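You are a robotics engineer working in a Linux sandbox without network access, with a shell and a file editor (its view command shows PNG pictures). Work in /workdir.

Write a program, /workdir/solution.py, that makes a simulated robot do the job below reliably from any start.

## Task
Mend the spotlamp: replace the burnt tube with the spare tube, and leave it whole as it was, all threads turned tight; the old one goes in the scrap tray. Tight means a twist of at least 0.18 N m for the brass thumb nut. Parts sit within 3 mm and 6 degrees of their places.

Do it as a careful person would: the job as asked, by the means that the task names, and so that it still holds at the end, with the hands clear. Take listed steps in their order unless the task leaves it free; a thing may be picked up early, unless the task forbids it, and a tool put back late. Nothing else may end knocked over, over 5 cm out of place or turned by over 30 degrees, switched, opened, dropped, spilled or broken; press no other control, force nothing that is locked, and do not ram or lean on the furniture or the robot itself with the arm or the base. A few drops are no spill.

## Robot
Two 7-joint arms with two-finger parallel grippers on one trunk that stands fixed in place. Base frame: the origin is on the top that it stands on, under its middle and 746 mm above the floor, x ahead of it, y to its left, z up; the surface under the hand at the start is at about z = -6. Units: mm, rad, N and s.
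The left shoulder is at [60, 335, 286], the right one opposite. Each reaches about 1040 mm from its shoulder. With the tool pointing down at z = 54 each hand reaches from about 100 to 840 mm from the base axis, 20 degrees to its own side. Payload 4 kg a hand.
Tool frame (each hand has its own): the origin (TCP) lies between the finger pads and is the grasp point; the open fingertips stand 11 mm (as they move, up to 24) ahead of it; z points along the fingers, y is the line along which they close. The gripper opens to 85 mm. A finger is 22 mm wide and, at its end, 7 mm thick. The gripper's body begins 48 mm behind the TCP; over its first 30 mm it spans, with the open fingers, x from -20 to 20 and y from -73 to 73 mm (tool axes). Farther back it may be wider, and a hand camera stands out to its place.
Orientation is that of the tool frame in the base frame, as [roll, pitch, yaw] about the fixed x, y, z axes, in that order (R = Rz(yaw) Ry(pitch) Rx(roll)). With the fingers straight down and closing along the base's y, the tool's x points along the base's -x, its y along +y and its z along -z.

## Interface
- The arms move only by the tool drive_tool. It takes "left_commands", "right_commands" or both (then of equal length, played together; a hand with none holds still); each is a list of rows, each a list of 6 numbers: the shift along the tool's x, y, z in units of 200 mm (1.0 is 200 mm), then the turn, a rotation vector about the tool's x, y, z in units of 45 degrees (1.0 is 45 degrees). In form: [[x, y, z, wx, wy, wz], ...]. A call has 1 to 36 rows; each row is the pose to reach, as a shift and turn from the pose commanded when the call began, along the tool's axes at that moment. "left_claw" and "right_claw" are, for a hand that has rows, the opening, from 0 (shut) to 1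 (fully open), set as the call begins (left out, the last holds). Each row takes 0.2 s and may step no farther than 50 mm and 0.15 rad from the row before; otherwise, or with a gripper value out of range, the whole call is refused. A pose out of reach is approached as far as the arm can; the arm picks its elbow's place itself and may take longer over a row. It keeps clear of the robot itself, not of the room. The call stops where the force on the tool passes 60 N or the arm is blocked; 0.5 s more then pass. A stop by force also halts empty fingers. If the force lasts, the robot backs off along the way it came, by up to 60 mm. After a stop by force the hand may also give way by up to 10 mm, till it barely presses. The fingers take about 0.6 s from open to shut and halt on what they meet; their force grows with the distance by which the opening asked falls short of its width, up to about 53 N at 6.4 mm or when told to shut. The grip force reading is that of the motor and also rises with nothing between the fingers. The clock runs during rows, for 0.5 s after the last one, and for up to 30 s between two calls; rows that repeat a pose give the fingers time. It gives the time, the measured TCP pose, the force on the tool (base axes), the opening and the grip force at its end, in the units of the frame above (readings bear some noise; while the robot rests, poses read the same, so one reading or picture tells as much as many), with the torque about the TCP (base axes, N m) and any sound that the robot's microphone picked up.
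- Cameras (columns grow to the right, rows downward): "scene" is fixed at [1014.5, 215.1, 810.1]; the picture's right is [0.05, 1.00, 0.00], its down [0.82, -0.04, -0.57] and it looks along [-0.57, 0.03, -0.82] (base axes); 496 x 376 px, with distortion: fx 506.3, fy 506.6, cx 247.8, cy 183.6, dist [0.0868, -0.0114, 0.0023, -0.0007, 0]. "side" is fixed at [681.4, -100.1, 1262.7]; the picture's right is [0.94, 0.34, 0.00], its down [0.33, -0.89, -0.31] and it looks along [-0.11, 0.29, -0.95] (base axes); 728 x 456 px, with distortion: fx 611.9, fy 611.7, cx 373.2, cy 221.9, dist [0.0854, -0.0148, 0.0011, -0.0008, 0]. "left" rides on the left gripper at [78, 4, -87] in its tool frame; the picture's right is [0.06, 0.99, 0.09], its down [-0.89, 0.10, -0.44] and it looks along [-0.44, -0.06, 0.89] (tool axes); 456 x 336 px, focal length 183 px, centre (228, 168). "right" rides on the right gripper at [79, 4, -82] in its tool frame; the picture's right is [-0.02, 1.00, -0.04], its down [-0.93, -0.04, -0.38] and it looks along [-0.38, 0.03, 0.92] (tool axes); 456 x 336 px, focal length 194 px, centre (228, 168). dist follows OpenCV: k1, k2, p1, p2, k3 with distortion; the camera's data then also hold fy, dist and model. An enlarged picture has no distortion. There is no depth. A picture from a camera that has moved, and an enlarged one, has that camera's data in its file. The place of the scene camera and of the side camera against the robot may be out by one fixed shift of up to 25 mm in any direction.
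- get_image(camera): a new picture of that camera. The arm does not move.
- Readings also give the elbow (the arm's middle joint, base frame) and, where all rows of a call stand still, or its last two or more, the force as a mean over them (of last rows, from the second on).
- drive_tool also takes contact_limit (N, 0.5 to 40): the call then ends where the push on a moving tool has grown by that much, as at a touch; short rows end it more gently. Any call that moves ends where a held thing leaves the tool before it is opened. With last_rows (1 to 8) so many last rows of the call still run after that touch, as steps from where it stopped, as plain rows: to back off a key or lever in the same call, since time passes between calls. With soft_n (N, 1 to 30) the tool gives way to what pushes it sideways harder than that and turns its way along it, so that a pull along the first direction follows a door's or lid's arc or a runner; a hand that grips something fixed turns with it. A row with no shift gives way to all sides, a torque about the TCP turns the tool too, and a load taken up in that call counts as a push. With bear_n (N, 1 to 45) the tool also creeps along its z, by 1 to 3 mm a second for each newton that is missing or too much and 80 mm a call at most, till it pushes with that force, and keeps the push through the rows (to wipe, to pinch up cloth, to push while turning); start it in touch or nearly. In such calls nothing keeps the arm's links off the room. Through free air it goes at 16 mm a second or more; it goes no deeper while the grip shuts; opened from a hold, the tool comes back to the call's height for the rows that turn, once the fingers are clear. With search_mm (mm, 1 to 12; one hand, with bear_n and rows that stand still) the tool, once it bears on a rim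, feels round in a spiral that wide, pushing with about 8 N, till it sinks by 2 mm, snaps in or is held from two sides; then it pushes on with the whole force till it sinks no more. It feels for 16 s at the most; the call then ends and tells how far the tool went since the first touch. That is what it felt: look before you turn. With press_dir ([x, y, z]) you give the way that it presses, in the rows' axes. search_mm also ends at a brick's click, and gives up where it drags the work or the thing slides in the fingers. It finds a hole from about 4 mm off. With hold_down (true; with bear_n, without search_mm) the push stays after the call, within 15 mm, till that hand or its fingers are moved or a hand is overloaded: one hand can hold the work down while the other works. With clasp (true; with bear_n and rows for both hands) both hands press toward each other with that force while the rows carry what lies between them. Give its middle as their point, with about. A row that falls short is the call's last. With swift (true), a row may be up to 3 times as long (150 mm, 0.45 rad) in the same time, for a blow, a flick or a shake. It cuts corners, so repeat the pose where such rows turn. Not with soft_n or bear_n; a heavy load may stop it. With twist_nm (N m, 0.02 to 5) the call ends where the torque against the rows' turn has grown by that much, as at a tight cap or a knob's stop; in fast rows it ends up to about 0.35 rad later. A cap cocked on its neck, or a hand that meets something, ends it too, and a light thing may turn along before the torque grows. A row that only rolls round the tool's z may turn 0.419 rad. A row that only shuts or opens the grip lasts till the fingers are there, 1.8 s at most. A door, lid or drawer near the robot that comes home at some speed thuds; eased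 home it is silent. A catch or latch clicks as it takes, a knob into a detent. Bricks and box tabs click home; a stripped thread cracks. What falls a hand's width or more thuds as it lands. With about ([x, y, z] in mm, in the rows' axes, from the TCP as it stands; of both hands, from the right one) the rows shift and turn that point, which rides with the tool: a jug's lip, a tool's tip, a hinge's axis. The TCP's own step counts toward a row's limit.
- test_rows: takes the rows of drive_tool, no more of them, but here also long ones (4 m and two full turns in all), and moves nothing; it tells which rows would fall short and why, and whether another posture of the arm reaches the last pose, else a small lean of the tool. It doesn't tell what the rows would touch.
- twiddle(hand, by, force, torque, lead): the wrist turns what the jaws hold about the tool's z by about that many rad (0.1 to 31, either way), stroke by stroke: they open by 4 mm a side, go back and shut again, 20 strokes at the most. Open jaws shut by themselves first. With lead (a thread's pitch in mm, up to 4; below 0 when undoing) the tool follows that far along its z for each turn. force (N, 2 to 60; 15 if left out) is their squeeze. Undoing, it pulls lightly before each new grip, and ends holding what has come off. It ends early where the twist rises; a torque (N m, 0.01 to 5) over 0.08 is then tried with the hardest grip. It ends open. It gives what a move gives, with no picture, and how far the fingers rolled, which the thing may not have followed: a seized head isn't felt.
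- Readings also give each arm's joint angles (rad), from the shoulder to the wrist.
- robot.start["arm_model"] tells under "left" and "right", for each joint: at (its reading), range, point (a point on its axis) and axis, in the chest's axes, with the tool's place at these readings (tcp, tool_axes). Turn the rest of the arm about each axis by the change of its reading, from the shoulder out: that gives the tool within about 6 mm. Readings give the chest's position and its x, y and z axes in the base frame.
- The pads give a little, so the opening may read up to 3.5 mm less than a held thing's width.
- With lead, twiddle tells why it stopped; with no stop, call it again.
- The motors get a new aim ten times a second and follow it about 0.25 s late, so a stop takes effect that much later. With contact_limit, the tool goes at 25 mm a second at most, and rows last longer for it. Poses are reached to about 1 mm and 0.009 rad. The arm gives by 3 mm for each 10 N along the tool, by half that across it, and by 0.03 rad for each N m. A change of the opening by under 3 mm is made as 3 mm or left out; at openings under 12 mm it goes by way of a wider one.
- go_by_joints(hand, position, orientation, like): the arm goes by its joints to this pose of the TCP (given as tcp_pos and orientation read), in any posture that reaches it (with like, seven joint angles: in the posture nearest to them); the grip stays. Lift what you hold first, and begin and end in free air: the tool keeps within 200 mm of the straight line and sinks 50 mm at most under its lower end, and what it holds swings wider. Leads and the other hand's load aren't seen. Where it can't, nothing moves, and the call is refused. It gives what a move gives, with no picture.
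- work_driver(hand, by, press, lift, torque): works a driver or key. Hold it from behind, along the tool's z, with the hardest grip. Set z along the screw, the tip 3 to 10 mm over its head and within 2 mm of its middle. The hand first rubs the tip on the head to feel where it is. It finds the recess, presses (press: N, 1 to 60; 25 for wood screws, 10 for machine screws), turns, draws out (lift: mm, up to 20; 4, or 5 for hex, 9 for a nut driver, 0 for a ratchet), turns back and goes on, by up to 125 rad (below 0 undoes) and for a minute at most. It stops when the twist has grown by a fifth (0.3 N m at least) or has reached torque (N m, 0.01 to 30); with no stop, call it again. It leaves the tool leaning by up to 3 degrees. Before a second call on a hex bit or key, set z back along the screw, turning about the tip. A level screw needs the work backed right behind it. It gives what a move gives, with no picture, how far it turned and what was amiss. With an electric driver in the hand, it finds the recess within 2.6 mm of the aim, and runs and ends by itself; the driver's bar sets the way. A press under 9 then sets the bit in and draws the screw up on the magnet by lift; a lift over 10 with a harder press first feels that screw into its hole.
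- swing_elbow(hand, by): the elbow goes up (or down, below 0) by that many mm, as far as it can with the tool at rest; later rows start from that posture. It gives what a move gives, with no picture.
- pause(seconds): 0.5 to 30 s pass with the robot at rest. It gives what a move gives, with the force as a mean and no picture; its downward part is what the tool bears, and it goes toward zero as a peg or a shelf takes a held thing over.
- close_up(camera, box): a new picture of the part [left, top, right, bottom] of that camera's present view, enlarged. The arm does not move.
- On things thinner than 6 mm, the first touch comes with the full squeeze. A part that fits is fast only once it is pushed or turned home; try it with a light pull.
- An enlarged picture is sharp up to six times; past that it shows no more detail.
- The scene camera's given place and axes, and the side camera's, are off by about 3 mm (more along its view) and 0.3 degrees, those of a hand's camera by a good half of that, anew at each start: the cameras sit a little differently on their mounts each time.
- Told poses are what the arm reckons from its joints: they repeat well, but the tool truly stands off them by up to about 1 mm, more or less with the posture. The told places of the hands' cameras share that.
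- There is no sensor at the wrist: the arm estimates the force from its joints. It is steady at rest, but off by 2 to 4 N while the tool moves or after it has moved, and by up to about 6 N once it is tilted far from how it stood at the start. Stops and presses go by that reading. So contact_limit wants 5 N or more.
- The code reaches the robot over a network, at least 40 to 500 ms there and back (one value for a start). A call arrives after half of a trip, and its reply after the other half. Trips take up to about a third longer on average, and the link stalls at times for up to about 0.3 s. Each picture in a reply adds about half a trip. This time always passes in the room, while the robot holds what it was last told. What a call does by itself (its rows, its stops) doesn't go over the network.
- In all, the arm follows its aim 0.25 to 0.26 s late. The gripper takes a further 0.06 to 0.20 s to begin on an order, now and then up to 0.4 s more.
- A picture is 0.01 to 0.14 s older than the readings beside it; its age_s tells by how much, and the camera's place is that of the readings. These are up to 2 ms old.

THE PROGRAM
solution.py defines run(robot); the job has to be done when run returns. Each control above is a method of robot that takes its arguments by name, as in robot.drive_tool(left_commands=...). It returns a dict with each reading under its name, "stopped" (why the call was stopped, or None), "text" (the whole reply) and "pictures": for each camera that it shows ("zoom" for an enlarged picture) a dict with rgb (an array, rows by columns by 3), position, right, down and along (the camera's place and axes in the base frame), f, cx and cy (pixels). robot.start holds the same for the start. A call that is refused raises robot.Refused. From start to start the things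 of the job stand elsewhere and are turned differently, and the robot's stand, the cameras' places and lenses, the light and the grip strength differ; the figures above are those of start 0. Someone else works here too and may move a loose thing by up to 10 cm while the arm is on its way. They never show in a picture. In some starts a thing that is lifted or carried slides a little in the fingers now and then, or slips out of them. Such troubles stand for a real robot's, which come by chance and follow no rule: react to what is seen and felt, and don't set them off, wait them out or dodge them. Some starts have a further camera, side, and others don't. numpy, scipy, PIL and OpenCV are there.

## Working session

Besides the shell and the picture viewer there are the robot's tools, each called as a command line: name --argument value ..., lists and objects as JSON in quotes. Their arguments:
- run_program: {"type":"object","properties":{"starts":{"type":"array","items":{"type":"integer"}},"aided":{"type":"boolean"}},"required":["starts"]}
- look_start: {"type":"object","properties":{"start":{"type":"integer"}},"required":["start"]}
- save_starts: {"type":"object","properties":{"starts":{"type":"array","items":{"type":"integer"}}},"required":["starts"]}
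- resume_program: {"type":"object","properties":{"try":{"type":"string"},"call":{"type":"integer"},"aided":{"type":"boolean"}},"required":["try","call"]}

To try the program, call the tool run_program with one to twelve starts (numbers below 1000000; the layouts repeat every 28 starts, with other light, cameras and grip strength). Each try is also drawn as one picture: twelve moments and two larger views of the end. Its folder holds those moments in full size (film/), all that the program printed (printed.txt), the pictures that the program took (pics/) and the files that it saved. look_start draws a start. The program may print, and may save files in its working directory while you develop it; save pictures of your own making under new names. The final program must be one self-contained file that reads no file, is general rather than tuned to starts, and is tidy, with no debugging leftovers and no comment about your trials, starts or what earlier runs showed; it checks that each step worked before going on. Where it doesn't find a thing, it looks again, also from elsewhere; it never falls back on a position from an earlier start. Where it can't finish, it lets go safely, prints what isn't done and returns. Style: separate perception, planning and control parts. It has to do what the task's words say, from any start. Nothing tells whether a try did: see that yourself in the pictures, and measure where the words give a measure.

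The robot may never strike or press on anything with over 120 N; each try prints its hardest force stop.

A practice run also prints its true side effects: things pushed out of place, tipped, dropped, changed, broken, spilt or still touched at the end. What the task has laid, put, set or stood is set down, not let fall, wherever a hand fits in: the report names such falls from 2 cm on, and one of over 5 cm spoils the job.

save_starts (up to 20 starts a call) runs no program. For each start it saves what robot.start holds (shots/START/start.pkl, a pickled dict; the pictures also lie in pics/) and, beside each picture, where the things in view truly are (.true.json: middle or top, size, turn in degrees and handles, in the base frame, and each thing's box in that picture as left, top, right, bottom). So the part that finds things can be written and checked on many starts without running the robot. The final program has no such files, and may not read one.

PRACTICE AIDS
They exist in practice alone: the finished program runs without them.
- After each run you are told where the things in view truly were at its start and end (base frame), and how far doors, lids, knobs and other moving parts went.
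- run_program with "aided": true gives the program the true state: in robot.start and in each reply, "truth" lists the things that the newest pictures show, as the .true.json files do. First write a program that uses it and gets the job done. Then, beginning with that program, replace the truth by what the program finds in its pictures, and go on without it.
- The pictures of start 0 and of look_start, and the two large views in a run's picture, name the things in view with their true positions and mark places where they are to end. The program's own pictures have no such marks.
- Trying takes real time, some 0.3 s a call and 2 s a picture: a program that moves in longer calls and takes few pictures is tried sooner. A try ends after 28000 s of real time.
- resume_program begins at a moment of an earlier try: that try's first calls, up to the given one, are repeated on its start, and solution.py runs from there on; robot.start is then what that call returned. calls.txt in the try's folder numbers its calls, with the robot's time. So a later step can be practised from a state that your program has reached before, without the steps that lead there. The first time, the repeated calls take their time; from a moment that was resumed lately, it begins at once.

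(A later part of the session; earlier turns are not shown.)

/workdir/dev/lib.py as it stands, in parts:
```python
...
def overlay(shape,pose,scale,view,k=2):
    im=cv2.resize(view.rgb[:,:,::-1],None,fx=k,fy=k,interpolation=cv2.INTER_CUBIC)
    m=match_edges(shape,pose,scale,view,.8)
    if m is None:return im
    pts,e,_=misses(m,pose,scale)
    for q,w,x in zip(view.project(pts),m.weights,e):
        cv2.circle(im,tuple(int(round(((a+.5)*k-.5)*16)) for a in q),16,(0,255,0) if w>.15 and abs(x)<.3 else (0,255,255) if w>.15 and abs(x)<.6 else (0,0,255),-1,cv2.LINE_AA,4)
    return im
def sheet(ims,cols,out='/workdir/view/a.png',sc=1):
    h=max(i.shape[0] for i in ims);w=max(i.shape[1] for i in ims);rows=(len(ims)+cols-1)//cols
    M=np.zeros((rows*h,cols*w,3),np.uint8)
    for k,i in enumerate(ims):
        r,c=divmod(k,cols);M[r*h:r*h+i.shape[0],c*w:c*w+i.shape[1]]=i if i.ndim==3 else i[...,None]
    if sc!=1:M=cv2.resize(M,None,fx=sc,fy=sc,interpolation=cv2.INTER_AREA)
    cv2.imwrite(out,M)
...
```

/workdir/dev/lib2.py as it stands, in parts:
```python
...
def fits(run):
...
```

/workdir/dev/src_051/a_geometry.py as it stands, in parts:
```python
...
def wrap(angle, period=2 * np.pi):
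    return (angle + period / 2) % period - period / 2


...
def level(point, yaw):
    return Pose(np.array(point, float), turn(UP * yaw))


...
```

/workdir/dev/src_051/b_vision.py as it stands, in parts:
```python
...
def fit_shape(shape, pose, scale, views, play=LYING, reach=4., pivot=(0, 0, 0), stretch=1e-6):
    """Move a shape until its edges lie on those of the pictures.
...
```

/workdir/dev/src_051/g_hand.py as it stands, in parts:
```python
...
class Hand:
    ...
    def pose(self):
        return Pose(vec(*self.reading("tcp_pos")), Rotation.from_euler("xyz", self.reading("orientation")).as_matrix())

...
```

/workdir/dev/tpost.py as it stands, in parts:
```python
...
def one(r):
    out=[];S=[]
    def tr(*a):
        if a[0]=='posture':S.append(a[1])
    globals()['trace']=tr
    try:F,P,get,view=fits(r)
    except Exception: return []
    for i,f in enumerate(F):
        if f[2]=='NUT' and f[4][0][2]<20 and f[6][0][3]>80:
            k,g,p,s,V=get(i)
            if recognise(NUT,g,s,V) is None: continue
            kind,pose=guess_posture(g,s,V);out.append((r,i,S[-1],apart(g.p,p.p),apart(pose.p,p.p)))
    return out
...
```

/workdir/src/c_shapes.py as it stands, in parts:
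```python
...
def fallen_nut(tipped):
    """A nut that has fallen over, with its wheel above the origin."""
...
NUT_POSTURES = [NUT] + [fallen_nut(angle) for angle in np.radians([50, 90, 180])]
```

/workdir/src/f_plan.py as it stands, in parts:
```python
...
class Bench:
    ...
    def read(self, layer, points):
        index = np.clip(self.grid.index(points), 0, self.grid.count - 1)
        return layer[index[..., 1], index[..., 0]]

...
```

run_program --starts '[0,5,10,15,19,22]' --aided true

```text
start 0: the program ran to its end; ended at 558 s after 212 calls; force stops 0; side effects: none; picture: runs/052_start0/film.png
truly, at the start (base frame, mm): lamp housing middle [456.0, 319.0, 35.0], turned 13.0 degrees; tube middle [463.0, 288.0, 34.0], turned 13.0 degrees; spare tube middle [665.0, 380.0, 2.0], turned -56.0 degrees; tube middle [449.0, 350.0, 34.0], turned 13.0 degrees; tube retainer middle [456.0, 319.0, 48.0], turned 13.0 degrees; filter screen middle [456.0, 319.0, 65.0], turned 13.0 degrees; safety grille middle [456.0, 319.0, 74.0], turned 13.0 degrees; brass thumb nut middle [372.0, 300.0, 73.0], turned -147.0 degrees; brass thumb nut middle [541.0, 338.0, 73.0], turned -134.0 degrees; burnt tube middle [456.0, 319.0, 34.0], turned 13.0 degrees; scrap top [579.0, 201.0, -2.0], turned 145.0 degrees; spotlamp leaflet middle [348.0, 508.0, 118.0], turned 41.0 degrees; scrap tray middle [579.0, 201.0, 8.0], turned 145.0 degrees
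truly, at the end (base frame, mm): lamp housing middle [456.0, 319.0, 35.0], turned 13.0 degrees; tube middle [464.0, 288.0, 34.0], turned 13.0 degrees; spare tube middle [665.0, 380.0, 2.0], turned -56.0 degrees; tube middle [449.0, 350.0, 34.0], turned 13.0 degrees; tube retainer middle [456.0, 319.0, 48.0], turned 13.0 degrees; filter screen middle [456.0, 319.0, 65.0], turned 13.0 degrees; safety grille middle [456.0, 319.0, 74.0], turned 13.0 degrees; brass thumb nut middle [372.0, 300.0, 73.0], turned -147.0 degrees; brass thumb nut middle [245.0, -145.0, 2.0], turned -150.0 degrees; burnt tube middle [456.0, 319.0, 34.0], turned 13.0 degrees; scrap top [579.0, 201.0, -2.0], turned 145.0 degrees
The spotlamp is mended.
toppled by 0.92 -> 0 (0, [237.0, -153.0, 2.0])
stood (0, [237.0, -153.0, 2.0])
toppled by 1.36 -> 90 (90, [238.0, -153.0, 6.0])
toppled by 1.36 -> 0 (180, [242.0, -148.0, 2.0])
stood (0, [245.0, -145.0, 2.0])

start 5: the program ran to its end; ended at 521 s after 212 calls; force stops 0; side effects: none; picture: runs/052_start5/film.png
truly, at the start (base frame, mm): lamp housing middle [540.0, 129.0, 34.0], turned 62.0 degrees; tube middle [569.0, 114.0, 33.0], turned 62.0 degrees; spare tube middle [807.0, 181.0, 13.0], turned -156.0 degrees; tube middle [511.0, 145.0, 33.0], turned 62.0 degrees; tube retainer middle [540.0, 129.0, 48.0], turned 62.0 degrees; filter screen middle [540.0, 129.0, 66.0], turned 62.0 degrees; safety grille middle [540.0, 129.0, 74.0], turned 62.0 degrees; brass thumb nut middle [497.0, 50.0, 72.0], turned 62.0 degrees; brass thumb nut middle [582.0, 209.0, 74.0], turned 163.0 degrees; burnt tube middle [540.0, 129.0, 33.0], turned 62.0 degrees; scrap top [782.0, 331.0, -4.0], turned 160.0 degrees; spotlamp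 leaflet middle [530.0, 435.0, 130.0], turned 33.0 degrees; ointment mill leaflet middle [302.0, 576.0, 130.0], turned -141.0 degrees; scrap tray middle [782.0, 331.0, 7.0], turned 160.0 degrees
truly, at the end (base frame, mm): lamp housing middle [540.0, 129.0, 34.0], turned 62.0 degrees; tube middle [569.0, 114.0, 33.0], turned 62.0 degrees; spare tube middle [807.0, 181.0, 13.0], turned -156.0 degrees; tube middle [511.0, 145.0, 33.0], turned 62.0 degrees; tube retainer middle [540.0, 129.0, 48.0], turned 62.0 degrees; filter screen middle [540.0, 129.0, 66.0], turned 62.0 degrees; safety grille middle [540.0, 129.0, 74.0], turned 62.0 degrees; brass thumb nut middle [497.0, 50.0, 72.0], turned 62.0 degrees; brass thumb nut middle [257.0, -160.0, 0.0], turned 38.0 degrees; burnt tube middle [540.0, 129.0, 33.0], turned 62.0 degrees; scrap top [782.0, 331.0, -4.0], turned 160.0 degrees
The spotlamp is mended.
toppled by 0.92 -> 0 (0, [251.0, -170.0, 0.0])
stood (0, [251.0, -170.0, 0.0])
toppled by 1.36 -> 90 (90, [254.0, -169.0, 4.0])
toppled by 1.36 -> 180 (180, [254.0, -165.0, 0.0])
stood (0, [257.0, -160.0, 0.0])

start 10: the program ran to its end; ended at 643 s after 228 calls; force stops 0; side effects: none; picture: runs/052_start10/film.png
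truly, at the start (base frame, mm): lamp housing middle [629.0, -26.0, 40.0], turned -52.0 degrees; tube middle [604.0, -45.0, 39.0], turned -52.0 degrees; spare tube middle [681.0, -190.0, 7.0], turned 162.0 degrees; tube middle [654.0, -6.0, 39.0], turned -52.0 degrees; tube retainer middle [629.0, -26.0, 53.0], turned -52.0 degrees; filter screen middle [629.0, -26.0, 70.0], turned -52.0 degrees; safety grille middle [629.0, -26.0, 78.0], turned -52.0 degrees; brass thumb nut middle [576.0, 43.0, 77.0], turned -52.0 degrees; brass thumb nut middle [682.0, -94.0, 77.0], turned -52.0 degrees; burnt tube middle [629.0, -26.0, 39.0], turned -52.0 degrees; scrap top [833.0, 11.0, 3.0], turned 16.0 degrees; spotlamp leaflet middle [586.0, 215.0, 133.0], turned 11.0 degrees; ointment mill leaflet middle [434.0, 414.0, 133.0], turned -166.0 degrees
truly, at the end (base frame, mm): lamp housing middle [629.0, -26.0, 40.0], turned -52.0 degrees; tube middle [604.0, -45.0, 39.0], turned -52.0 degrees; spare tube middle [681.0, -190.0, 7.0], turned 162.0 degrees; tube middle [654.0, -7.0, 39.0], turned -52.0 degrees; tube retainer middle [629.0, -26.0, 53.0], turned -52.0 degrees; filter screen middle [629.0, -26.0, 70.0], turned -52.0 degrees; safety grille middle [629.0, -26.0, 78.0], turned -52.0 degrees; brass thumb nut middle [576.0, 43.0, 77.0], turned -52.0 degrees; brass thumb nut middle [237.0, 102.0, 7.0], turned -52.0 degrees; burnt tube middle [629.0, -26.0, 39.0], turned -52.0 degrees; scrap top [833.0, 11.0, 3.0], turned 16.0 degrees; ointment mill leaflet middle [434.0, 414.0, 133.0], turned -166.0 degrees; spotlamp leaflet middle [586.0, 215.0, 133.0], turned 11.0 degrees; mill frame middle [384.0, 702.0, 62.0], turned -166.0 degrees
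The spotlamp is mended.
toppled by 0.92 -> 0 (0, [234.0, 109.0, 7.0])
stood (0, [234.0, 109.0, 7.0])
toppled by 1.36 -> 90 (90, [235.0, 110.0, 11.0])
toppled by 1.36 -> 180 (180, [236.0, 107.0, 7.0])
stood (0, [237.0, 102.0, 7.0])

start 15: the program ran to its end; ended at 613 s after 229 calls; force stops 0; side effects: none; picture: runs/052_start15/film.png
truly, at the start (base frame, mm): lamp housing middle [631.0, 74.0, 33.0], turned 45.0 degrees; tube middle [654.0, 51.0, 32.0], turned 45.0 degrees; spare tube middle [828.0, 240.0, -1.0], turned 10.0 degrees; tube middle [608.0, 97.0, 32.0], turned 45.0 degrees; tube retainer middle [631.0, 74.0, 47.0], turned 45.0 degrees; filter screen middle [631.0, 74.0, 64.0], turned 45.0 degrees; safety grille middle [631.0, 74.0, 73.0], turned 45.0 degrees; brass thumb nut middle [568.0, 11.0, 71.0], turned 45.0 degrees; brass thumb nut middle [694.0, 137.0, 73.0], turned -1.0 degrees; burnt tube middle [631.0, 74.0, 32.0], turned 45.0 degrees; scrap top [622.0, 253.0, -4.0], turned -49.0 degrees; spotlamp leaflet middle [472.0, 398.0, 116.0], turned 22.0 degrees; scrap tray middle [622.0, 253.0, 6.0], turned -49.0 degrees; ointment mill leaflet middle [276.0, 548.0, 116.0], turned -149.0 degrees
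truly, at the end (base frame, mm): lamp housing middle [631.0, 74.0, 33.0], turned 45.0 degrees; tube middle [654.0, 51.0, 32.0], turned 45.0 degrees; spare tube middle [828.0, 240.0, -1.0], turned 10.0 degrees; tube middle [608.0, 97.0, 32.0], turned 45.0 degrees; tube retainer middle [631.0, 74.0, 47.0], turned 45.0 degrees; filter screen middle [631.0, 74.0, 64.0], turned 45.0 degrees; safety grille middle [631.0, 74.0, 73.0], turned 45.0 degrees; brass thumb nut middle [568.0, 11.0, 71.0], turned 45.0 degrees; brass thumb nut middle [229.0, -15.0, -1.0], turned -162.0 degrees; burnt tube middle [631.0, 74.0, 32.0], turned 45.0 degrees; scrap top [622.0, 253.0, -4.0], turned -49.0 degrees; spotlamp leaflet middle [472.0, 398.0, 116.0], turned 22.0 degrees
The spotlamp is mended.
toppled by 0.92 -> 50 (42, [222.0, -37.0, 2.0])
stood (0, [223.0, -21.0, -1.0])
toppled by 1.36 -> 90 (90, [227.0, -23.0, 4.0])
toppled by 1.36 -> 180 (180, [228.0, -20.0, -1.0])
stood (0, [229.0, -15.0, -1.0])

start 19: the program ran to its end; ended at 569 s after 236 calls; force stops 0; side effects: none; picture: runs/052_start19/film.png
truly, at the start (base frame, mm): lamp housing middle [655.0, 34.0, 40.0], turned 31.0 degrees; tube middle [672.0, 5.0, 39.0], turned 31.0 degrees; spare tube middle [822.0, 240.0, 5.0], turned -132.0 degrees; tube middle [638.0, 63.0, 39.0], turned 31.0 degrees; tube retainer middle [655.0, 34.0, 54.0], turned 31.0 degrees; filter screen middle [655.0, 34.0, 72.0], turned 31.0 degrees; safety grille middle [655.0, 34.0, 81.0], turned 31.0 degrees; brass thumb nut middle [576.0, -13.0, 80.0], turned 166.0 degrees; brass thumb nut middle [734.0, 81.0, 80.0], turned -159.0 degrees; burnt tube middle [655.0, 34.0, 39.0], turned 31.0 degrees; scrap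 top [681.0, 319.0, 1.0], turned -86.0 degrees; spotlamp leaflet middle [487.0, 422.0, 122.0], turned 44.0 degrees; scrap tray middle [681.0, 319.0, 12.0], turned -86.0 degrees; ointment mill leaflet middle [269.0, 531.0, 122.0], turned -142.0 degrees
truly, at the end (base frame, mm): lamp housing middle [645.0, 38.0, 40.0], turned 36.0 degrees; tube middle [666.0, 11.0, 39.0], turned 36.0 degrees; spare tube middle [822.0, 240.0, 5.0], turned -132.0 degrees; tube middle [626.0, 65.0, 39.0], turned 36.0 degrees; tube retainer middle [646.0, 38.0, 54.0], turned 36.0 degrees; filter screen middle [646.0, 38.0, 72.0], turned 36.0 degrees; safety grille middle [646.0, 38.0, 81.0], turned 36.0 degrees; brass thumb nut middle [571.0, -16.0, 80.0], turned 171.0 degrees; brass thumb nut middle [278.0, -197.0, 5.0], turned -165.0 degrees; burnt tube middle [646.0, 38.0, 39.0], turned 36.0 degrees; scrap top [681.0, 319.0, 1.0], turned -86.0 degrees
The spotlamp is mended.
toppled by 0.92 -> 0 (0, [273.0, -204.0, 5.0])
stood (0, [273.0, -204.0, 5.0])
toppled by 1.36 -> 90 (90, [276.0, -205.0, 9.0])
toppled by 1.36 -> 180 (180, [276.0, -202.0, 5.0])
stood (0, [278.0, -197.0, 5.0])

start 22: the program ran to its end; ended at 558 s after 219 calls; force stops 0; side effects: none; picture: runs/052_start22/film.png
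truly, at the start (base frame, mm): lamp housing middle [661.0, 153.0, 34.0], turned 31.0 degrees; tube middle [677.0, 125.0, 33.0], turned 31.0 degrees; spare tube middle [812.0, 272.0, 1.0], turned -141.0 degrees; tube middle [645.0, 179.0, 33.0], turned 31.0 degrees; tube retainer middle [661.0, 153.0, 47.0], turned 31.0 degrees; filter screen middle [661.0, 153.0, 64.0], turned 31.0 degrees; safety grille middle [661.0, 153.0, 72.0], turned 31.0 degrees; brass thumb nut middle [587.0, 108.0, 72.0], turned 155.0 degrees; brass thumb nut middle [735.0, 197.0, 70.0], turned 31.0 degrees; burnt tube middle [661.0, 152.0, 33.0], turned 31.0 degrees; scrap top [748.0, 419.0, -3.0], turned -174.0 degrees; spotlamp leaflet middle [435.0, 431.0, 129.0], turned 42.0 degrees; ointment mill leaflet middle [245.0, 575.0, 129.0], turned -138.0 degrees
truly, at the end (base frame, mm): lamp housing middle [660.0, 152.0, 34.0], turned 32.0 degrees; tube middle [677.0, 126.0, 33.0], turned 32.0 degrees; spare tube middle [812.0, 272.0, 1.0], turned -141.0 degrees; tube middle [643.0, 179.0, 33.0], turned 32.0 degrees; tube retainer middle [660.0, 153.0, 47.0], turned 32.0 degrees; filter screen middle [660.0, 153.0, 64.0], turned 32.0 degrees; safety grille middle [660.0, 152.0, 72.0], turned 32.0 degrees; brass thumb nut middle [586.0, 107.0, 72.0], turned 156.0 degrees; brass thumb nut middle [277.0, -183.0, 1.0], turned -164.0 degrees; burnt tube middle [660.0, 152.0, 33.0], turned 32.0 degrees; scrap top [748.0, 419.0, -3.0], turned -174.0 degrees
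The spotlamp is mended.
toppled by 0.92 -> 0 (0, [276.0, -188.0, 1.0])
stood (0, [276.0, -188.0, 1.0])
toppled by 1.36 -> 90 (90, [276.0, -189.0, 5.0])
toppled by 1.36 -> 180 (180, [277.0, -185.0, 1.0])
stood (0, [277.0, -183.0, 1.0])
```

```bash
cd /workdir && cat /tmp/tpost.txt; for s in 0 5 10 15 19 22; do echo == $s; grep -A1 "\* posture" runs/052_start$s/log.txt | grep -v '^--' | sed 's/np.float64//g' | paste - - | sed -E 's/ +/ /g; s/\* posture//; s/recognise//; s/tilt 0.0//' | cut -c1-190 | awk 'NR>2' | sed -n '1,30p' | grep -v "NUT \[.*, 0, " ; done
```

```text
145
038_start75 132 [0.87 1.17 1.22 0.82] 5.3 2.0
038_start75 40 [0.93 1.23 1.06 0.92] 5.5 5.4
033_start73 61 [0.73 0.92 0.92 0.8 ] 5.8 2.1
036_start69 101 [0.75 0.77 0.93 0.84] 6.6 5.9
038_start75 119 [0.95 1.01 1.11 0.87] 2.2 1.0
038_start75 129 [0.98 1.03 1.02 0.73] 8.2 8.5
036_start3 55 [0.92 0.88 0.94 0.86] 6.4 1.9
046_start116 89 [1.   0.92 0.95 0.76] 9.6 8.8
046_start119 110 [1.42 1.25 1.24 0.82] 0.9 0.1
046_start125 95 [1.3  1.01 1.12 0.72] 0.4 0.1
046_start119 157 [1.49 1.28 1.27 0.77] 0.6 0.2
036_start81 55 [1.33 1.04 1.1  0.87] 0.3 0.2
037_start77 77 [1.37 1.04 1.12 0.82] 0.7 0.0
046_start116 90 [1.54 1.29 1.27 0.83] 0.1 0.1
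046_start124 94 [1.37 1.09 1.12 0.71] 0.6 0.0
8.8472695208608
== 0
  [(0.48), (0.74), (0.77), (0.47)]	 * #19  NUT90 [ 243.36 -148.8 -6.26] yaw 3.7  d [-0.29 -5.21 0.55] sup 0.61 col 0.59 ('TRUE', [237.0, -153.0, 2.0], -153.0, 0, -6.0)
  [(0.85), (0.89), (1.51), (0.84)]	 * #27  NUT90 [ 239.2 -151.55 -6.14] yaw 47.5  d [-0.01 -0. -0.12] sup 0.86 col 0.94 ('TRUE', [238.0, -153.0, 6.0], 138.0, 90, -9.0)
  [(0.83), (1.06), (1.46), (0.83)]	 * #28  NUT90 [ 239.3 -151.26 -5.41] yaw 47.4  d [-0.16 0.03 0.65] sup 0.89 col 0.94 ('TRUE', [238.0, -153.0, 6.0], 138.0, 90, -9.0)
  [(0.85), (0.96), (1.42), (0.79)]	 * #29  NUT90 [ 239.25 -151.41 -6.27] yaw 47.7  d [-0. 0.02 -0.17] sup 0.89 col 0.94 ('TRUE', [238.0, -153.0, 6.0], 138.0, 90, -9.0)
  [(1.09), (0.95), (1.61), (0.97)]	 * #30  NUT90 [ 239.43 -151.29 -6.05] yaw 47.0  d [ 0.01 -0.01 0.04] sup 0.99 col 0.94 ('TRUE', [238.0, -153.0, 6.0], 138.0, 90, -9.0)
  [(0.97), (0.96), (1.53), (0.83)]	 * #31  NUT90 [ 239.48 -151.53 -5.48] yaw 47.5  d [ 0.02 -0. 0.61] sup 0.89 col 0.94 ('TRUE', [238.0, -153.0, 6.0], 138.0, 90, -9.0)
  [(1.45), (0.87), (0.99), (0.64)]	 * #33  NUT [ 241.58 -148.73 -6.18] yaw 0.0  d [ 0. -0. -0.01] sup 0.92 col 0.95 ('TRUE', [242.0, -148.0, 2.0], 66.0, 180, -6.0)
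  [(1.3), (1.03), (1.09), (1.57)]	 * #34  NUT180 [ 241.74 -148.47 -6.14] yaw -1.4  d [-0.01 -0.01 0.02] sup 0.94 col 0.94 ('TRUE', [242.0, -148.0, 2.0], 66.0, 180, -6.0)
  [(1.52), (0.79), (0.97), (1.41)]	 * #35  NUT [ 241.41 -148.34 -6.29] yaw -0.0  d [ 0. 0.01 -0.05] sup 0.94 col 0.95 ('TRUE', [242.0, -148.0, 2.0], 66.0, 180, -6.0)
  [(1.35), (1.0), (1.05), (1.28)]	 * #36  NUT [ 241.48 -148.4 -6.31] yaw 0.0  d [-0.04 -0.04 -0.16] sup 0.83 col 0.95 ('TRUE', [242.0, -148.0, 2.0], 66.0, 180, -6.0)
  [(1.43), (0.91), (0.99), (1.67)]	 * #37  NUT180 [ 241.74 -148.8 -6.28] yaw -15.3  d [-0. -0. -0.05] sup 0.93 col 0.94 ('TRUE', [242.0, -148.0, 2.0], 66.0, 180, -6.0)
  [(1.42), (0.88), (0.98), (1.68)]	 * #38  NUT180 [ 241.48 -148.77 -6.23] yaw -7.3  d [ 0.01 0. -0.03] sup 0.93 col 0.94 ('TRUE', [242.0, -148.0, 2.0], 66.0, 180, -6.0)
  [(0.93), (0.97), (1.55), (0.82)]	 * #40  NUT90 [ 243.06 -146.1 -6.37] yaw -132.2  d [-0.01 0. -0.18] sup 0.90 col 0.94 ('TRUE', [245.0, -144.0, 6.0], 138.0, 90, -9.0)
== 5
  [(0.76), (0.71), (1.54), (0.76)]	 * #27  NUT90 [ 255.68 -166.92 -7.21] yaw 90.5  d [ 0. -0.02 0.01] sup 0.91 col 0.94 ('TRUE', [254.0, -169.0, 4.0], 0.0, 90, -13.0)
  [(0.85), (0.96), (1.46), (0.75)]	 * #28  NUT90 [ 255.42 -166.66 -7.13] yaw 90.5  d [-0. 0. 0.04] sup 0.91 col 0.94 ('TRUE', [254.0, -169.0, 4.0], 0.0, 90, -13.0)
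  [(0.81), (0.89), (1.49), (0.79)]	 * #29  NUT90 [ 255.55 -166.74 -7.06] yaw 90.4  d [-0.01 -0. 0.07] sup 0.96 col 0.94 ('TRUE', [254.0, -169.0, 4.0], 0.0, 90, -13.0)
  [(0.93), (0.95), (1.6), (0.83)]	 * #30  NUT90 [ 255.63 -167.2 -7.18] yaw 90.5  d [ 0. -0.01 0.02] sup 0.97 col 0.94 ('TRUE', [254.0, -169.0, 4.0], 0.0, 90, -13.0)
  [(0.89), (0.9), (1.52), (0.8)]	 * #31  NUT90 [ 255.4 -167.11 -7.46] yaw 90.6  d [-0.02 0. -0.29] sup 0.90 col 0.94 ('TRUE', [254.0, -169.0, 4.0], 0.0, 90, -13.0)
  [(1.44), (0.91), (0.93), (1.67)]	 * #33  NUT180 [ 255.88 -165.43 -7.37] yaw 2.1  d [-0. -0. -0.07] sup 0.92 col 0.94 ('TRUE', [254.0, -165.0, 0.0], -38.0, 180, -8.0)
  [(1.38), (1.06), (1.07), (1.6)]	 * #34  NUT180 [ 255.82 -165.11 -7.34] yaw 0.8  d [ 0. -0. 0.01] sup 0.93 col 0.94 ('TRUE', [254.0, -165.0, 0.0], -38.0, 180, -8.0)
  [(1.53), (0.83), (0.98), (1.51)]	 * #35  NUT [ 255.59 -165.31 -7.48] yaw -0.0  d [-0. 0.01 -0.05] sup 0.93 col 0.95 ('TRUE', [254.0, -165.0, 0.0], -38.0, 180, -8.0)
  [(1.34), (1.03), (1.01), (1.26)]	 * #36  NUT [ 255.65 -165.52 -6.94] yaw -0.0  d [0.09 0.02 0.4 ] sup 0.82 col 0.95 ('TRUE', [254.0, -165.0, 0.0], -38.0, 180, -8.0)
  [(1.42), (0.95), (1.0), (1.66)]	 * #37  NUT180 [ 255.78 -165.52 -7.44] yaw -10.5  d [-0. 0. -0.03] sup 0.91 col 0.94 ('TRUE', [254.0, -165.0, 0.0], -38.0, 180, -8.0)
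  [(1.44), (0.88), (0.94), (1.61)]	 * #38  NUT180 [ 255.89 -165.41 -7.52] yaw -1.5  d [ 0. 0. -0.07] sup 0.91 col 0.94 ('TRUE', [254.0, -165.0, 0.0], -38.0, 180, -8.0)
  [(0.79), (0.88), (1.51), (0.75)]	 * #40  NUT90 [ 256.77 -162.83 -7.45] yaw -89.4  d [-0. -0.01 0.03] sup 0.88 col 0.94 ('TRUE', [255.0, -161.0, 4.0], 1.0, 90, -13.0)
== 10
  [(0.52), (0.74), (0.69), (0.57)]	 * #24  NUT50 [238.4 99.37 -2.21] yaw 172.6  d [ 2.61 0.91 -0.18] sup 0.53 col 0.41 ('TRUE', [234.0, 109.0, 7.0], -63.0, 0, -1.0)
  [(0.91), (0.91), (1.58), (0.86)]	 * #32  NUT90 [235.8 107.78 -0.76] yaw -72.1  d [ 0. 0. -0.01] sup 0.93 col 0.94 ('TRUE', [235.0, 110.0, 11.0], 18.0, 90, -4.0)
  [(1.03), (1.02), (1.57), (0.88)]	 * #33  NUT90 [235.44 107.76 -0.91] yaw -72.3  d [-0.01 -0.02 -0.07] sup 0.91 col 0.94 ('TRUE', [235.0, 110.0, 11.0], 18.0, 90, -4.0)
  [(0.82), (0.99), (1.45), (0.88)]	 * #34  NUT90 [235.77 107.8 -0.66] yaw -72.1  d [-0. 0.04 0.06] sup 0.92 col 0.94 ('TRUE', [235.0, 110.0, 11.0], 18.0, 90, -4.0)
  [(0.93), (0.95), (1.43), (0.8)]	 * #35  NUT90 [235.45 107.82 -0.93] yaw -72.3  d [ 0.03 0.03 -0.19] sup 0.86 col 0.94 ('TRUE', [235.0, 110.0, 11.0], 18.0, 90, -4.0)
  [(0.97), (0.98), (1.57), (0.76)]	 * #36  NUT90 [235.79 107.81 -0.76] yaw -71.9  d [-0. 0. -0.] sup 0.91 col 0.94 ('TRUE', [235.0, 110.0, 11.0], 18.0, 90, -4.0)
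  [(1.44), (0.81), (0.96), (1.48)]	 * #38  NUT180 [235.93 107.3 -0.87] yaw -3.4  d [ 0. -0.01 -0.05] sup 0.91 col 0.94 ('TRUE', [236.0, 107.0, 7.0], 89.0, 180, -1.0)
  [(1.32), (1.06), (1.11), (1.34)]	 * #39  NUT180 [236.09 107.17 -0.76] yaw 0.6  d [ 0.03 -0.02 0.1 ] sup 0.83 col 0.94 ('TRUE', [236.0, 107.0, 7.0], 89.0, 180, -1.0)
  [(1.45), (0.81), (1.0), (1.51)]	 * #40  NUT180 [235.92 107.57 -0.74] yaw 2.5  d [0. 0.01 0.07] sup 0.91 col 0.94 ('TRUE', [236.0, 107.0, 7.0], 89.0, 180, -1.0)
  [(1.29), (1.04), (1.03), (1.52)]	 * #41  NUT180 [235.79 107.35 -0.86] yaw -0.8  d [0. 0.01 0.01] sup 0.91 col 0.94 ('TRUE', [236.0, 107.0, 7.0], 89.0, 180, -1.0)
  [(1.44), (0.83), (0.87), (1.45)]	 * #42  NUT180 [235.77 107.53 -0.99] yaw -7.9  d [ 0. -0.02 -0.06] sup 0.91 col 0.94 ('TRUE', [236.0, 107.0, 7.0], 89.0, 180, -1.0)
  [(1.41), (0.82), (1.0), (1.53)]	 * #43  NUT180 [235.81 107.17 -0.98] yaw -1.8  d [ 0. -0. -0.06] sup 0.94 col 0.94 ('TRUE', [236.0, 107.0, 7.0], 89.0, 180, -1.0)
  [(0.9), (0.93), (1.62), (0.82)]	 * #45  NUT90 [235.28 104.8 -0.91] yaw 110.3  d [ 0. -0. 0.04] sup 0.93 col 0.94 ('TRUE', [236.0, 102.0, 11.0], 21.0, 90, -4.0)
== 15
  [(0.55), (1.14), (0.89), (0.43)]	 * #19  NUT50 [222.92 -36.22 -8.81] yaw 56.1  d [0.01 0.07 0.07] sup 0.85 col 0.94 ('TRUE', [222.0, -37.0, 2.0], -20.0, 42, -14.0)
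  [(0.73), (1.04), (0.86), (0.51)]	 * #20  NUT50 [222.61 -36.36 -8.04] yaw 55.3  d [-0.16 0.12 0.67] sup 0.72 col 0.94 ('TRUE', [222.0, -37.0, 2.0], -20.0, 42, -14.0)
  [(0.7), (1.35), (0.97), (0.46)]	 * #21  NUT50 [222.48 -36.16 -8.53] yaw -112.8  d [0.05 0.07 0.27] sup 0.85 col 0.94 ('TRUE', [222.0, -37.0, 2.0], -20.0, 42, -14.0)
  [(0.73), (1.31), (1.02), (0.67)]	 * #22  NUT50 [222.82 -35.75 -8.62] yaw 53.0  d [0.06 0.09 0.09] sup 0.91 col 0.94 ('TRUE', [222.0, -37.0, 2.0], -20.0, 42, -14.0)
  [(0.59), (1.2), (0.89), (0.56)]	 * #23  NUT50 [222.74 -35.67 -8.03] yaw 51.5  d [ 0.07 -0.05 0.68] sup 0.85 col 0.94 ('TRUE', [222.0, -37.0, 2.0], -20.0, 42, -14.0)
  [(0.58), (1.17), (0.86), (0.51)]	 * #24  NUT50 [222.88 -36.04 -8.02] yaw 55.2  d [ 0.11 -0.23 0.68] sup 0.83 col 0.94 ('TRUE', [222.0, -37.0, 2.0], -20.0, 42, -14.0)
  [(0.48), (0.73), (0.75), (0.53)]	 * #27  NUT90 [222.18 -30.23 -7.49] yaw -64.9  d [-0.46 4.55 0.26] sup 0.62 col 0.53 ('TRUE', [223.0, -21.0, -1.0], -178.0, 0, -8.0)
  [(0.81), (0.73), (1.59), (0.86)]	 * #30  NUT90 [227.53 -20.42 -7.32] yaw 70.7  d [-0. -0. 0.] sup 0.92 col 0.94 ('TRUE', [227.0, -23.0, 4.0], 161.0, 90, -13.0)
  [(0.89), (1.11), (1.52), (0.85)]	 * #31  NUT90 [227.08 -20.83 -6.92] yaw 70.5  d [-0.07 0.07 0.38] sup 0.89 col 0.94 ('TRUE', [227.0, -23.0, 4.0], 161.0, 90, -13.0)
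  [(0.86), (0.97), (1.63), (0.83)]	 * #32  NUT90 [227.55 -20.37 -7.35] yaw 70.9  d [ 0.01 0. -0.02] sup 1.00 col 0.94 ('TRUE', [227.0, -23.0, 4.0], 161.0, 90, -13.0)
  [(1.03), (1.01), (1.53), (0.93)]	 * #33  NUT90 [227.94 -20.05 -7.24] yaw 70.6  d [ 0.01 -0.01 0.04] sup 0.95 col 0.94 ('TRUE', [227.0, -23.0, 4.0], 161.0, 90, -13.0)
  [(1.03), (0.99), (1.53), (0.87)]	 * #34  NUT90 [227.41 -20.7 -7.47] yaw 70.8  d [-0. 0.01 -0.07] sup 0.91 col 0.94 ('TRUE', [227.0, -23.0, 4.0], 161.0, 90, -13.0)
  [(1.43), (0.84), (0.94), (1.62)]	 * #36  NUT180 [227.88 -19.91 -7.62] yaw -15.5  d [ 0.01 0. -0.14] sup 0.95 col 0.94 ('TRUE', [228.0, -20.0, -1.0], 124.0, 180, -8.0)
  [(1.4), (0.99), (1.06), (1.52)]	 * #37  NUT180 [227.82 -20.25 -7.8 ] yaw 3.6  d [ 0.05 0.04 -0.21] sup 0.88 col 0.94 ('TRUE', [228.0, -20.0, -1.0], 124.0, 180, -8.0)
  [(1.47), (0.75), (0.96), (1.49)]	 * #38  NUT180 [227.96 -20.09 -7.68] yaw -2.3  d [ 0. -0. -0.03] sup 0.91 col 0.94 ('TRUE', [228.0, -20.0, -1.0], 124.0, 180, -8.0)
  [(1.4), (1.09), (1.03), (1.5)]	 * #39  NUT180 [227.95 -20.04 -7.81] yaw -2.7  d [-0.06 -0.02 -0.22] sup 0.90 col 0.94 ('TRUE', [228.0, -20.0, -1.0], 124.0, 180, -8.0)
  [(1.4), (0.8), (0.94), (1.65)]	 * #40  NUT180 [227.97 -20.13 -7.91] yaw 14.9  d [-0. 0. -0.15] sup 0.95 col 0.94 ('TRUE', [228.0, -20.0, -1.0], 124.0, 180, -8.0)
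  [(1.44), (0.82), (0.93), (1.66)]	 * #41  NUT180 [227.88 -19.84 -7.87] yaw 21.2  d [-0. -0. -0.13] sup 0.93 col 0.94 ('TRUE', [228.0, -20.0, -1.0], 124.0, 180, -8.0)
  [(0.82), (0.95), (1.59), (0.75)]	 * #43  NUT90 [228.27 -17.86 -8.04] yaw -108.6  d [-0.01 -0. -0.18] sup 0.91 col 0.94 ('TRUE', [229.0, -16.0, 4.0], 162.0, 90, -13.0)
== 19
  [(0.46), (0.64), (0.64), (0.43)]	 * #23  NUT50 [ 274.13 -199.55 -4.68] yaw -109.3  d [10.4 1.44 -0.23] sup 0.60 col 0.94 ('TRUE', [273.0, -204.0, 5.0], -179.0, 0, -3.0)
  [(0.77), (0.77), (0.94), (0.86)]	 * #31  NUT90 [ 271.79 -207.79 -3.08] yaw 161.4  d [-0.03 -0.02 -0.44] sup 0.57 col 0.47 ('TRUE', [276.0, -205.0, 9.0], 161.0, 90, -8.0)
  [(0.88), (1.04), (1.52), (0.76)]	 * #32  NUT90 [ 276.83 -202.34 -3.11] yaw 71.2  d [ 0.06 0.07 -0.33] sup 0.89 col 0.94 ('TRUE', [276.0, -205.0, 9.0], 161.0, 90, -8.0)
  [(0.89), (0.96), (1.45), (0.84)]	 * #33  NUT90 [ 276.97 -202.43 -2.41] yaw 70.8  d [-0.11 0.11 0.63] sup 0.88 col 0.94 ('TRUE', [276.0, -205.0, 9.0], 161.0, 90, -8.0)
  [(0.75), (0.95), (1.59), (0.81)]	 * #34  NUT90 [ 276.87 -202.13 -3.05] yaw 70.4  d [-0.01 -0. 0.03] sup 0.96 col 0.94 ('TRUE', [276.0, -205.0, 9.0], 161.0, 90, -8.0)
  [(1.0), (0.96), (1.42), (0.91)]	 * #35  NUT90 [ 277.53 -202.35 -2.48] yaw 71.1  d [ 0.15 -0.16 0.59] sup 0.88 col 0.94 ('TRUE', [276.0, -205.0, 9.0], 161.0, 90, -8.0)
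  [(0.94), (0.99), (1.58), (0.86)]	 * #36  NUT90 [ 277.02 -202.19 -3.21] yaw 70.6  d [-0.01 -0.01 -0.05] sup 0.92 col 0.94 ('TRUE', [276.0, -205.0, 9.0], 161.0, 90, -8.0)
  [(1.4), (0.86), (0.91), (1.64)]	 * #38  NUT180 [ 276.1 -201.57 -3.29] yaw 12.9  d [ 0. -0. -0.09] sup 0.90 col 0.94 ('TRUE', [276.0, -202.0, 5.0], 127.0, 180, -3.0)
  [(1.31), (1.08), (1.12), (1.61)]	 * #39  NUT180 [ 276.59 -201.66 -3.22] yaw -1.7  d [-0.01 -0. 0.03] sup 0.91 col 0.94 ('TRUE', [276.0, -202.0, 5.0], 127.0, 180, -3.0)
  [(1.42), (0.82), (1.04), (1.49)]	 * #40  NUT180 [ 276.29 -201.61 -3.23] yaw 7.9  d [-0. -0.02 0.03] sup 0.91 col 0.94 ('TRUE', [276.0, -202.0, 5.0], 127.0, 180, -3.0)
  [(1.31), (0.98), (1.01), (1.38)]	 * #41  NUT180 [ 276.33 -202.12 -3.48] yaw 1.3  d [-0.07 -0.03 -0.2 ] sup 0.87 col 0.94 ('TRUE', [276.0, -202.0, 5.0], 127.0, 180, -3.0)
  [(1.39), (0.87), (0.96), (1.64)]	 * #42  NUT180 [ 276.27 -201.82 -3.45] yaw 12.0  d [ 0. 0.01 -0.08] sup 0.91 col 0.94 ('TRUE', [276.0, -202.0, 5.0], 127.0, 180, -3.0)
  [(1.35), (0.84), (0.92), (1.6)]	 * #43  NUT180 [ 276.41 -201.63 -3.5 ] yaw -18.1  d [ 0.01 -0.01 -0.1 ] sup 0.91 col 0.94 ('TRUE', [276.0, -202.0, 5.0], 127.0, 180, -3.0)
  [(0.86), (0.85), (1.52), (0.76)]	 * #45  NUT90 [ 276.87 -198.65 -3.14] yaw -111.0  d [ 0.01 -0.01 0.33] sup 0.88 col 0.94 ('TRUE', [278.0, -197.0, 9.0], 159.0, 90, -8.0)
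== 22
  [(0.44), (0.6), (0.5), (0.3)]	 * #19  NUT50 [ 275.79 -180.16 -4.8 ] yaw -103.5  d [6.56 0.04 0.56] sup 0.51 col 0.76 ('TRUE', [276.0, -188.0, 1.0], -166.0, 0, -7.0)
  [(0.89), (1.0), (1.59), (0.85)]	 * #27  NUT90 [ 277.36 -187.62 -6.4 ] yaw 71.2  d [ 0. 0. -0.02] sup 0.93 col 0.94 ('TRUE', [276.0, -189.0, 5.0], 162.0, 90, -12.0)
  [(0.83), (0.95), (1.41), (0.87)]	 * #28  NUT90 [ 276.36 -187.12 -5.68] yaw 71.5  d [-0.1 0.12 0.64] sup 0.84 col 0.94 ('TRUE', [276.0, -189.0, 5.0], 162.0, 90, -12.0)
  [(0.95), (1.01), (1.6), (0.71)]	 * #29  NUT90 [ 276.94 -187.44 -6.3 ] yaw 71.3  d [ 0. -0.01 0.05] sup 0.98 col 0.94 ('TRUE', [276.0, -189.0, 5.0], 162.0, 90, -12.0)
  [(0.98), (0.97), (1.39), (0.92)]	 * #30  NUT90 [ 277.31 -187.37 -5.79] yaw 72.0  d [ 0.14 -0.16 0.6 ] sup 0.88 col 0.94 ('TRUE', [276.0, -189.0, 5.0], 162.0, 90, -12.0)
  [(0.91), (0.98), (1.58), (0.9)]	 * #31  NUT90 [ 277.29 -187.58 -6.46] yaw 71.3  d [ 0. -0. -0.03] sup 0.92 col 0.94 ('TRUE', [276.0, -189.0, 5.0], 162.0, 90, -12.0)
  [(1.43), (0.85), (0.91), (1.75)]	 * #33  NUT180 [ 277.05 -186.21 -6.53] yaw 15.4  d [ 0. -0. -0.07] sup 0.94 col 0.94 ('TRUE', [277.0, -185.0, 1.0], 124.0, 180, -7.0)
  [(1.29), (1.1), (1.11), (1.56)]	 * #34  NUT180 [ 276.94 -186.01 -6.49] yaw -2.9  d [-0. -0.02 0.02] sup 0.92 col 0.94 ('TRUE', [277.0, -185.0, 1.0], 124.0, 180, -7.0)
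  [(1.43), (0.85), (1.0), (1.48)]	 * #35  NUT180 [ 277.35 -186.16 -6.65] yaw -11.1  d [-0.02 0.04 -0.16] sup 0.91 col 0.94 ('TRUE', [277.0, -185.0, 1.0], 124.0, 180, -7.0)
  [(1.42), (1.04), (1.07), (1.43)]	 * #36  NUT180 [ 277.11 -185.94 -6.22] yaw -4.5  d [0.07 0.03 0.29] sup 0.89 col 0.94 ('TRUE', [277.0, -185.0, 1.0], 124.0, 180, -7.0)
  [(1.5), (0.92), (1.03), (1.69)]	 * #37  NUT180 [ 277.38 -186.24 -6.58] yaw -17.8  d [ 0. 0. -0.02] sup 0.94 col 0.94 ('TRUE', [277.0, -185.0, 1.0], 124.0, 180, -7.0)
  [(1.45), (0.85), (0.94), (1.69)]	 * #38  NUT180 [ 277.17 -186.15 -6.64] yaw -10.4  d [-0. -0. -0.05] sup 0.93 col 0.94 ('TRUE', [277.0, -185.0, 1.0], 124.0, 180, -7.0)
  [(0.81), (1.0), (1.55), (0.82)]	 * #40  NUT90 [ 277.7 -185.13 -6.84] yaw -108.7  d [-0. 0. -0.2] sup 0.90 col 0.94 ('TRUE', [278.0, -182.0, 5.0], 161.0, 90, -12.0)
```

View /workdir/runs/052_start0/film.png

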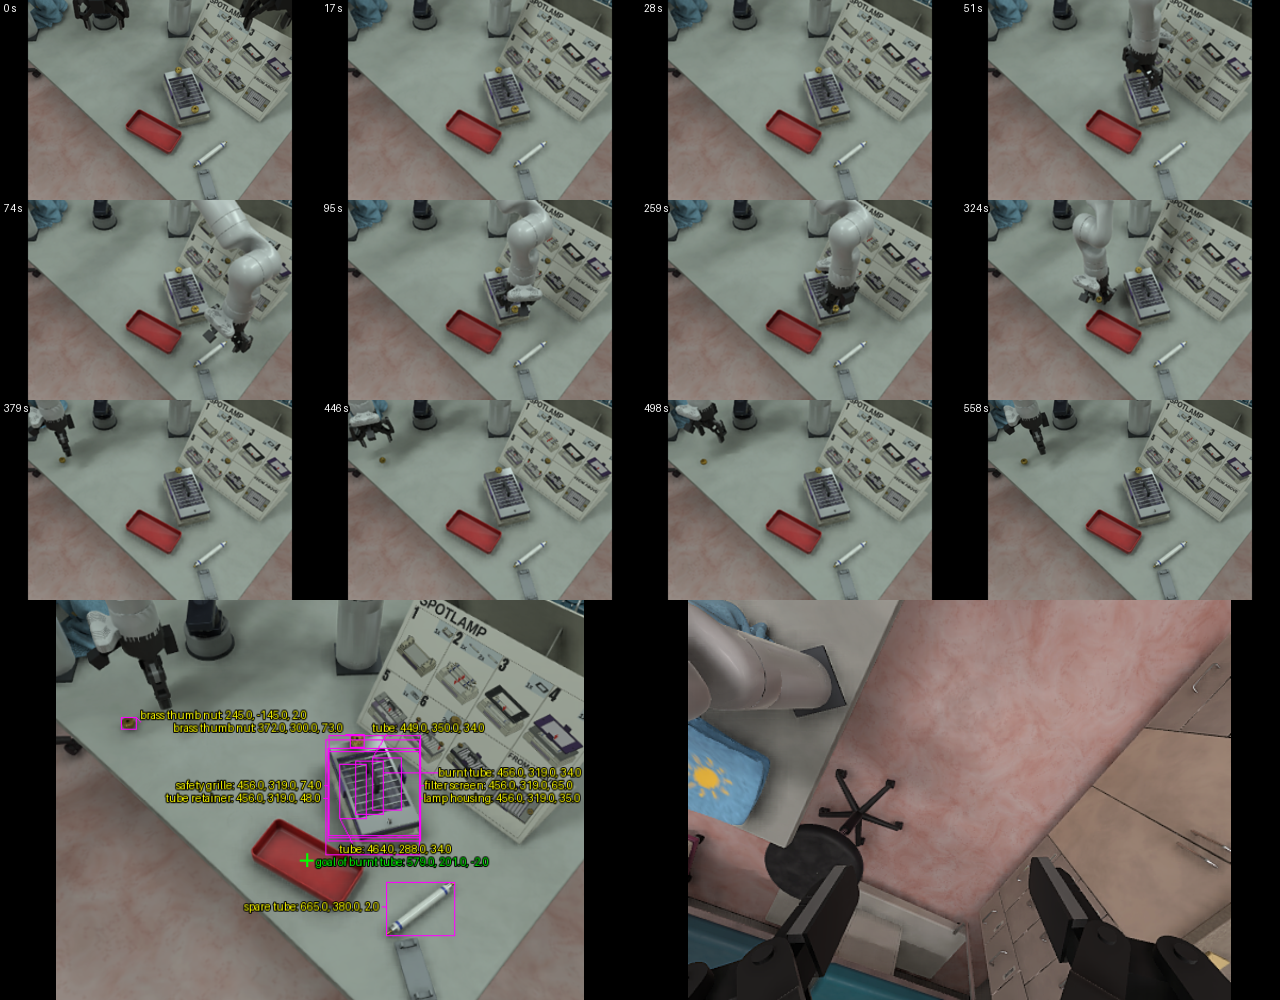

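```bash
cd /workdir && cat > /tmp/t.py <<'E'
exec(open('/workdir/dev/lib2.py').read())
NUT50, NUT90, NUT180 = NUT_POSTURES[1:]
F,P,get,view=fits('052_start15');ims=[]
K=fallen_nut(np.radians(42))
for i in (19,20,21,22,23,25):
    k,g,f,s,V=get(i)
    fs=[fit_shape(K.shape,level(f.p,y),s,V,K.play,r) for y in np.arange(0,6.28,.35) for r in (2,5)]
    fit=max(fs,key=lambda f:f.support+f.snugness)
    opp=max((f for f in fs if abs(wrap(f.pose.yaw-fit.pose.yaw))>1),key=lambda f:f.support+f.snugness)
    print(i,s,fit.pose.p,np.degrees(fit.pose.yaw),fit.support,fit.snugness,'opp',opp.support,opp.snugness)
    ims.append(overlay(K.shape,fit.pose,s,V[0],2))
for i in (30,31,36):
    k,g,f,s,V=get(i);ims.append(overlay(k.shape,f,s,V[0],2))
sheet([i[80:600,180:760] for i in ims],3)
E
python3 /tmp/t.py
```

```text
19 1.0173728207461428 [223.09 -35.88  -8.72] 54.77354117819914 0.9811320754716981 0.623098830196152 opp 0.8301886792452831 0.42841151854927095
20 1.017372820767162 [222.63 -36.01  -7.91] 52.18553641694019 1.0 0.6398333397824556 opp 0.5849056603773585 0.3257079529020278
21 1.017372820603333 [222.93 -35.47  -8.41] 52.928232231758216 1.0 0.6197086821978258 opp 0.7452830188679245 0.3361732102639374
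22 1.0173728207711201 [223.31 -35.7   -8.54] 58.071490815344326 0.9622641509433962 0.46408773462036274 opp 0.7452830188679245 0.35002730381550573
23 1.0173728207958304 [223.01 -35.5   -7.97] 53.42464946617844 1.0 0.6483827197756722 opp 0.839622641509434 0.44195244908881204
25 1.0173728205814576 [223.13 -34.82  -8.06] 47.40459969008686 0.8773584905660378 0.5067783206519201 opp 0.7358490566037735 0.30457352500487067
```

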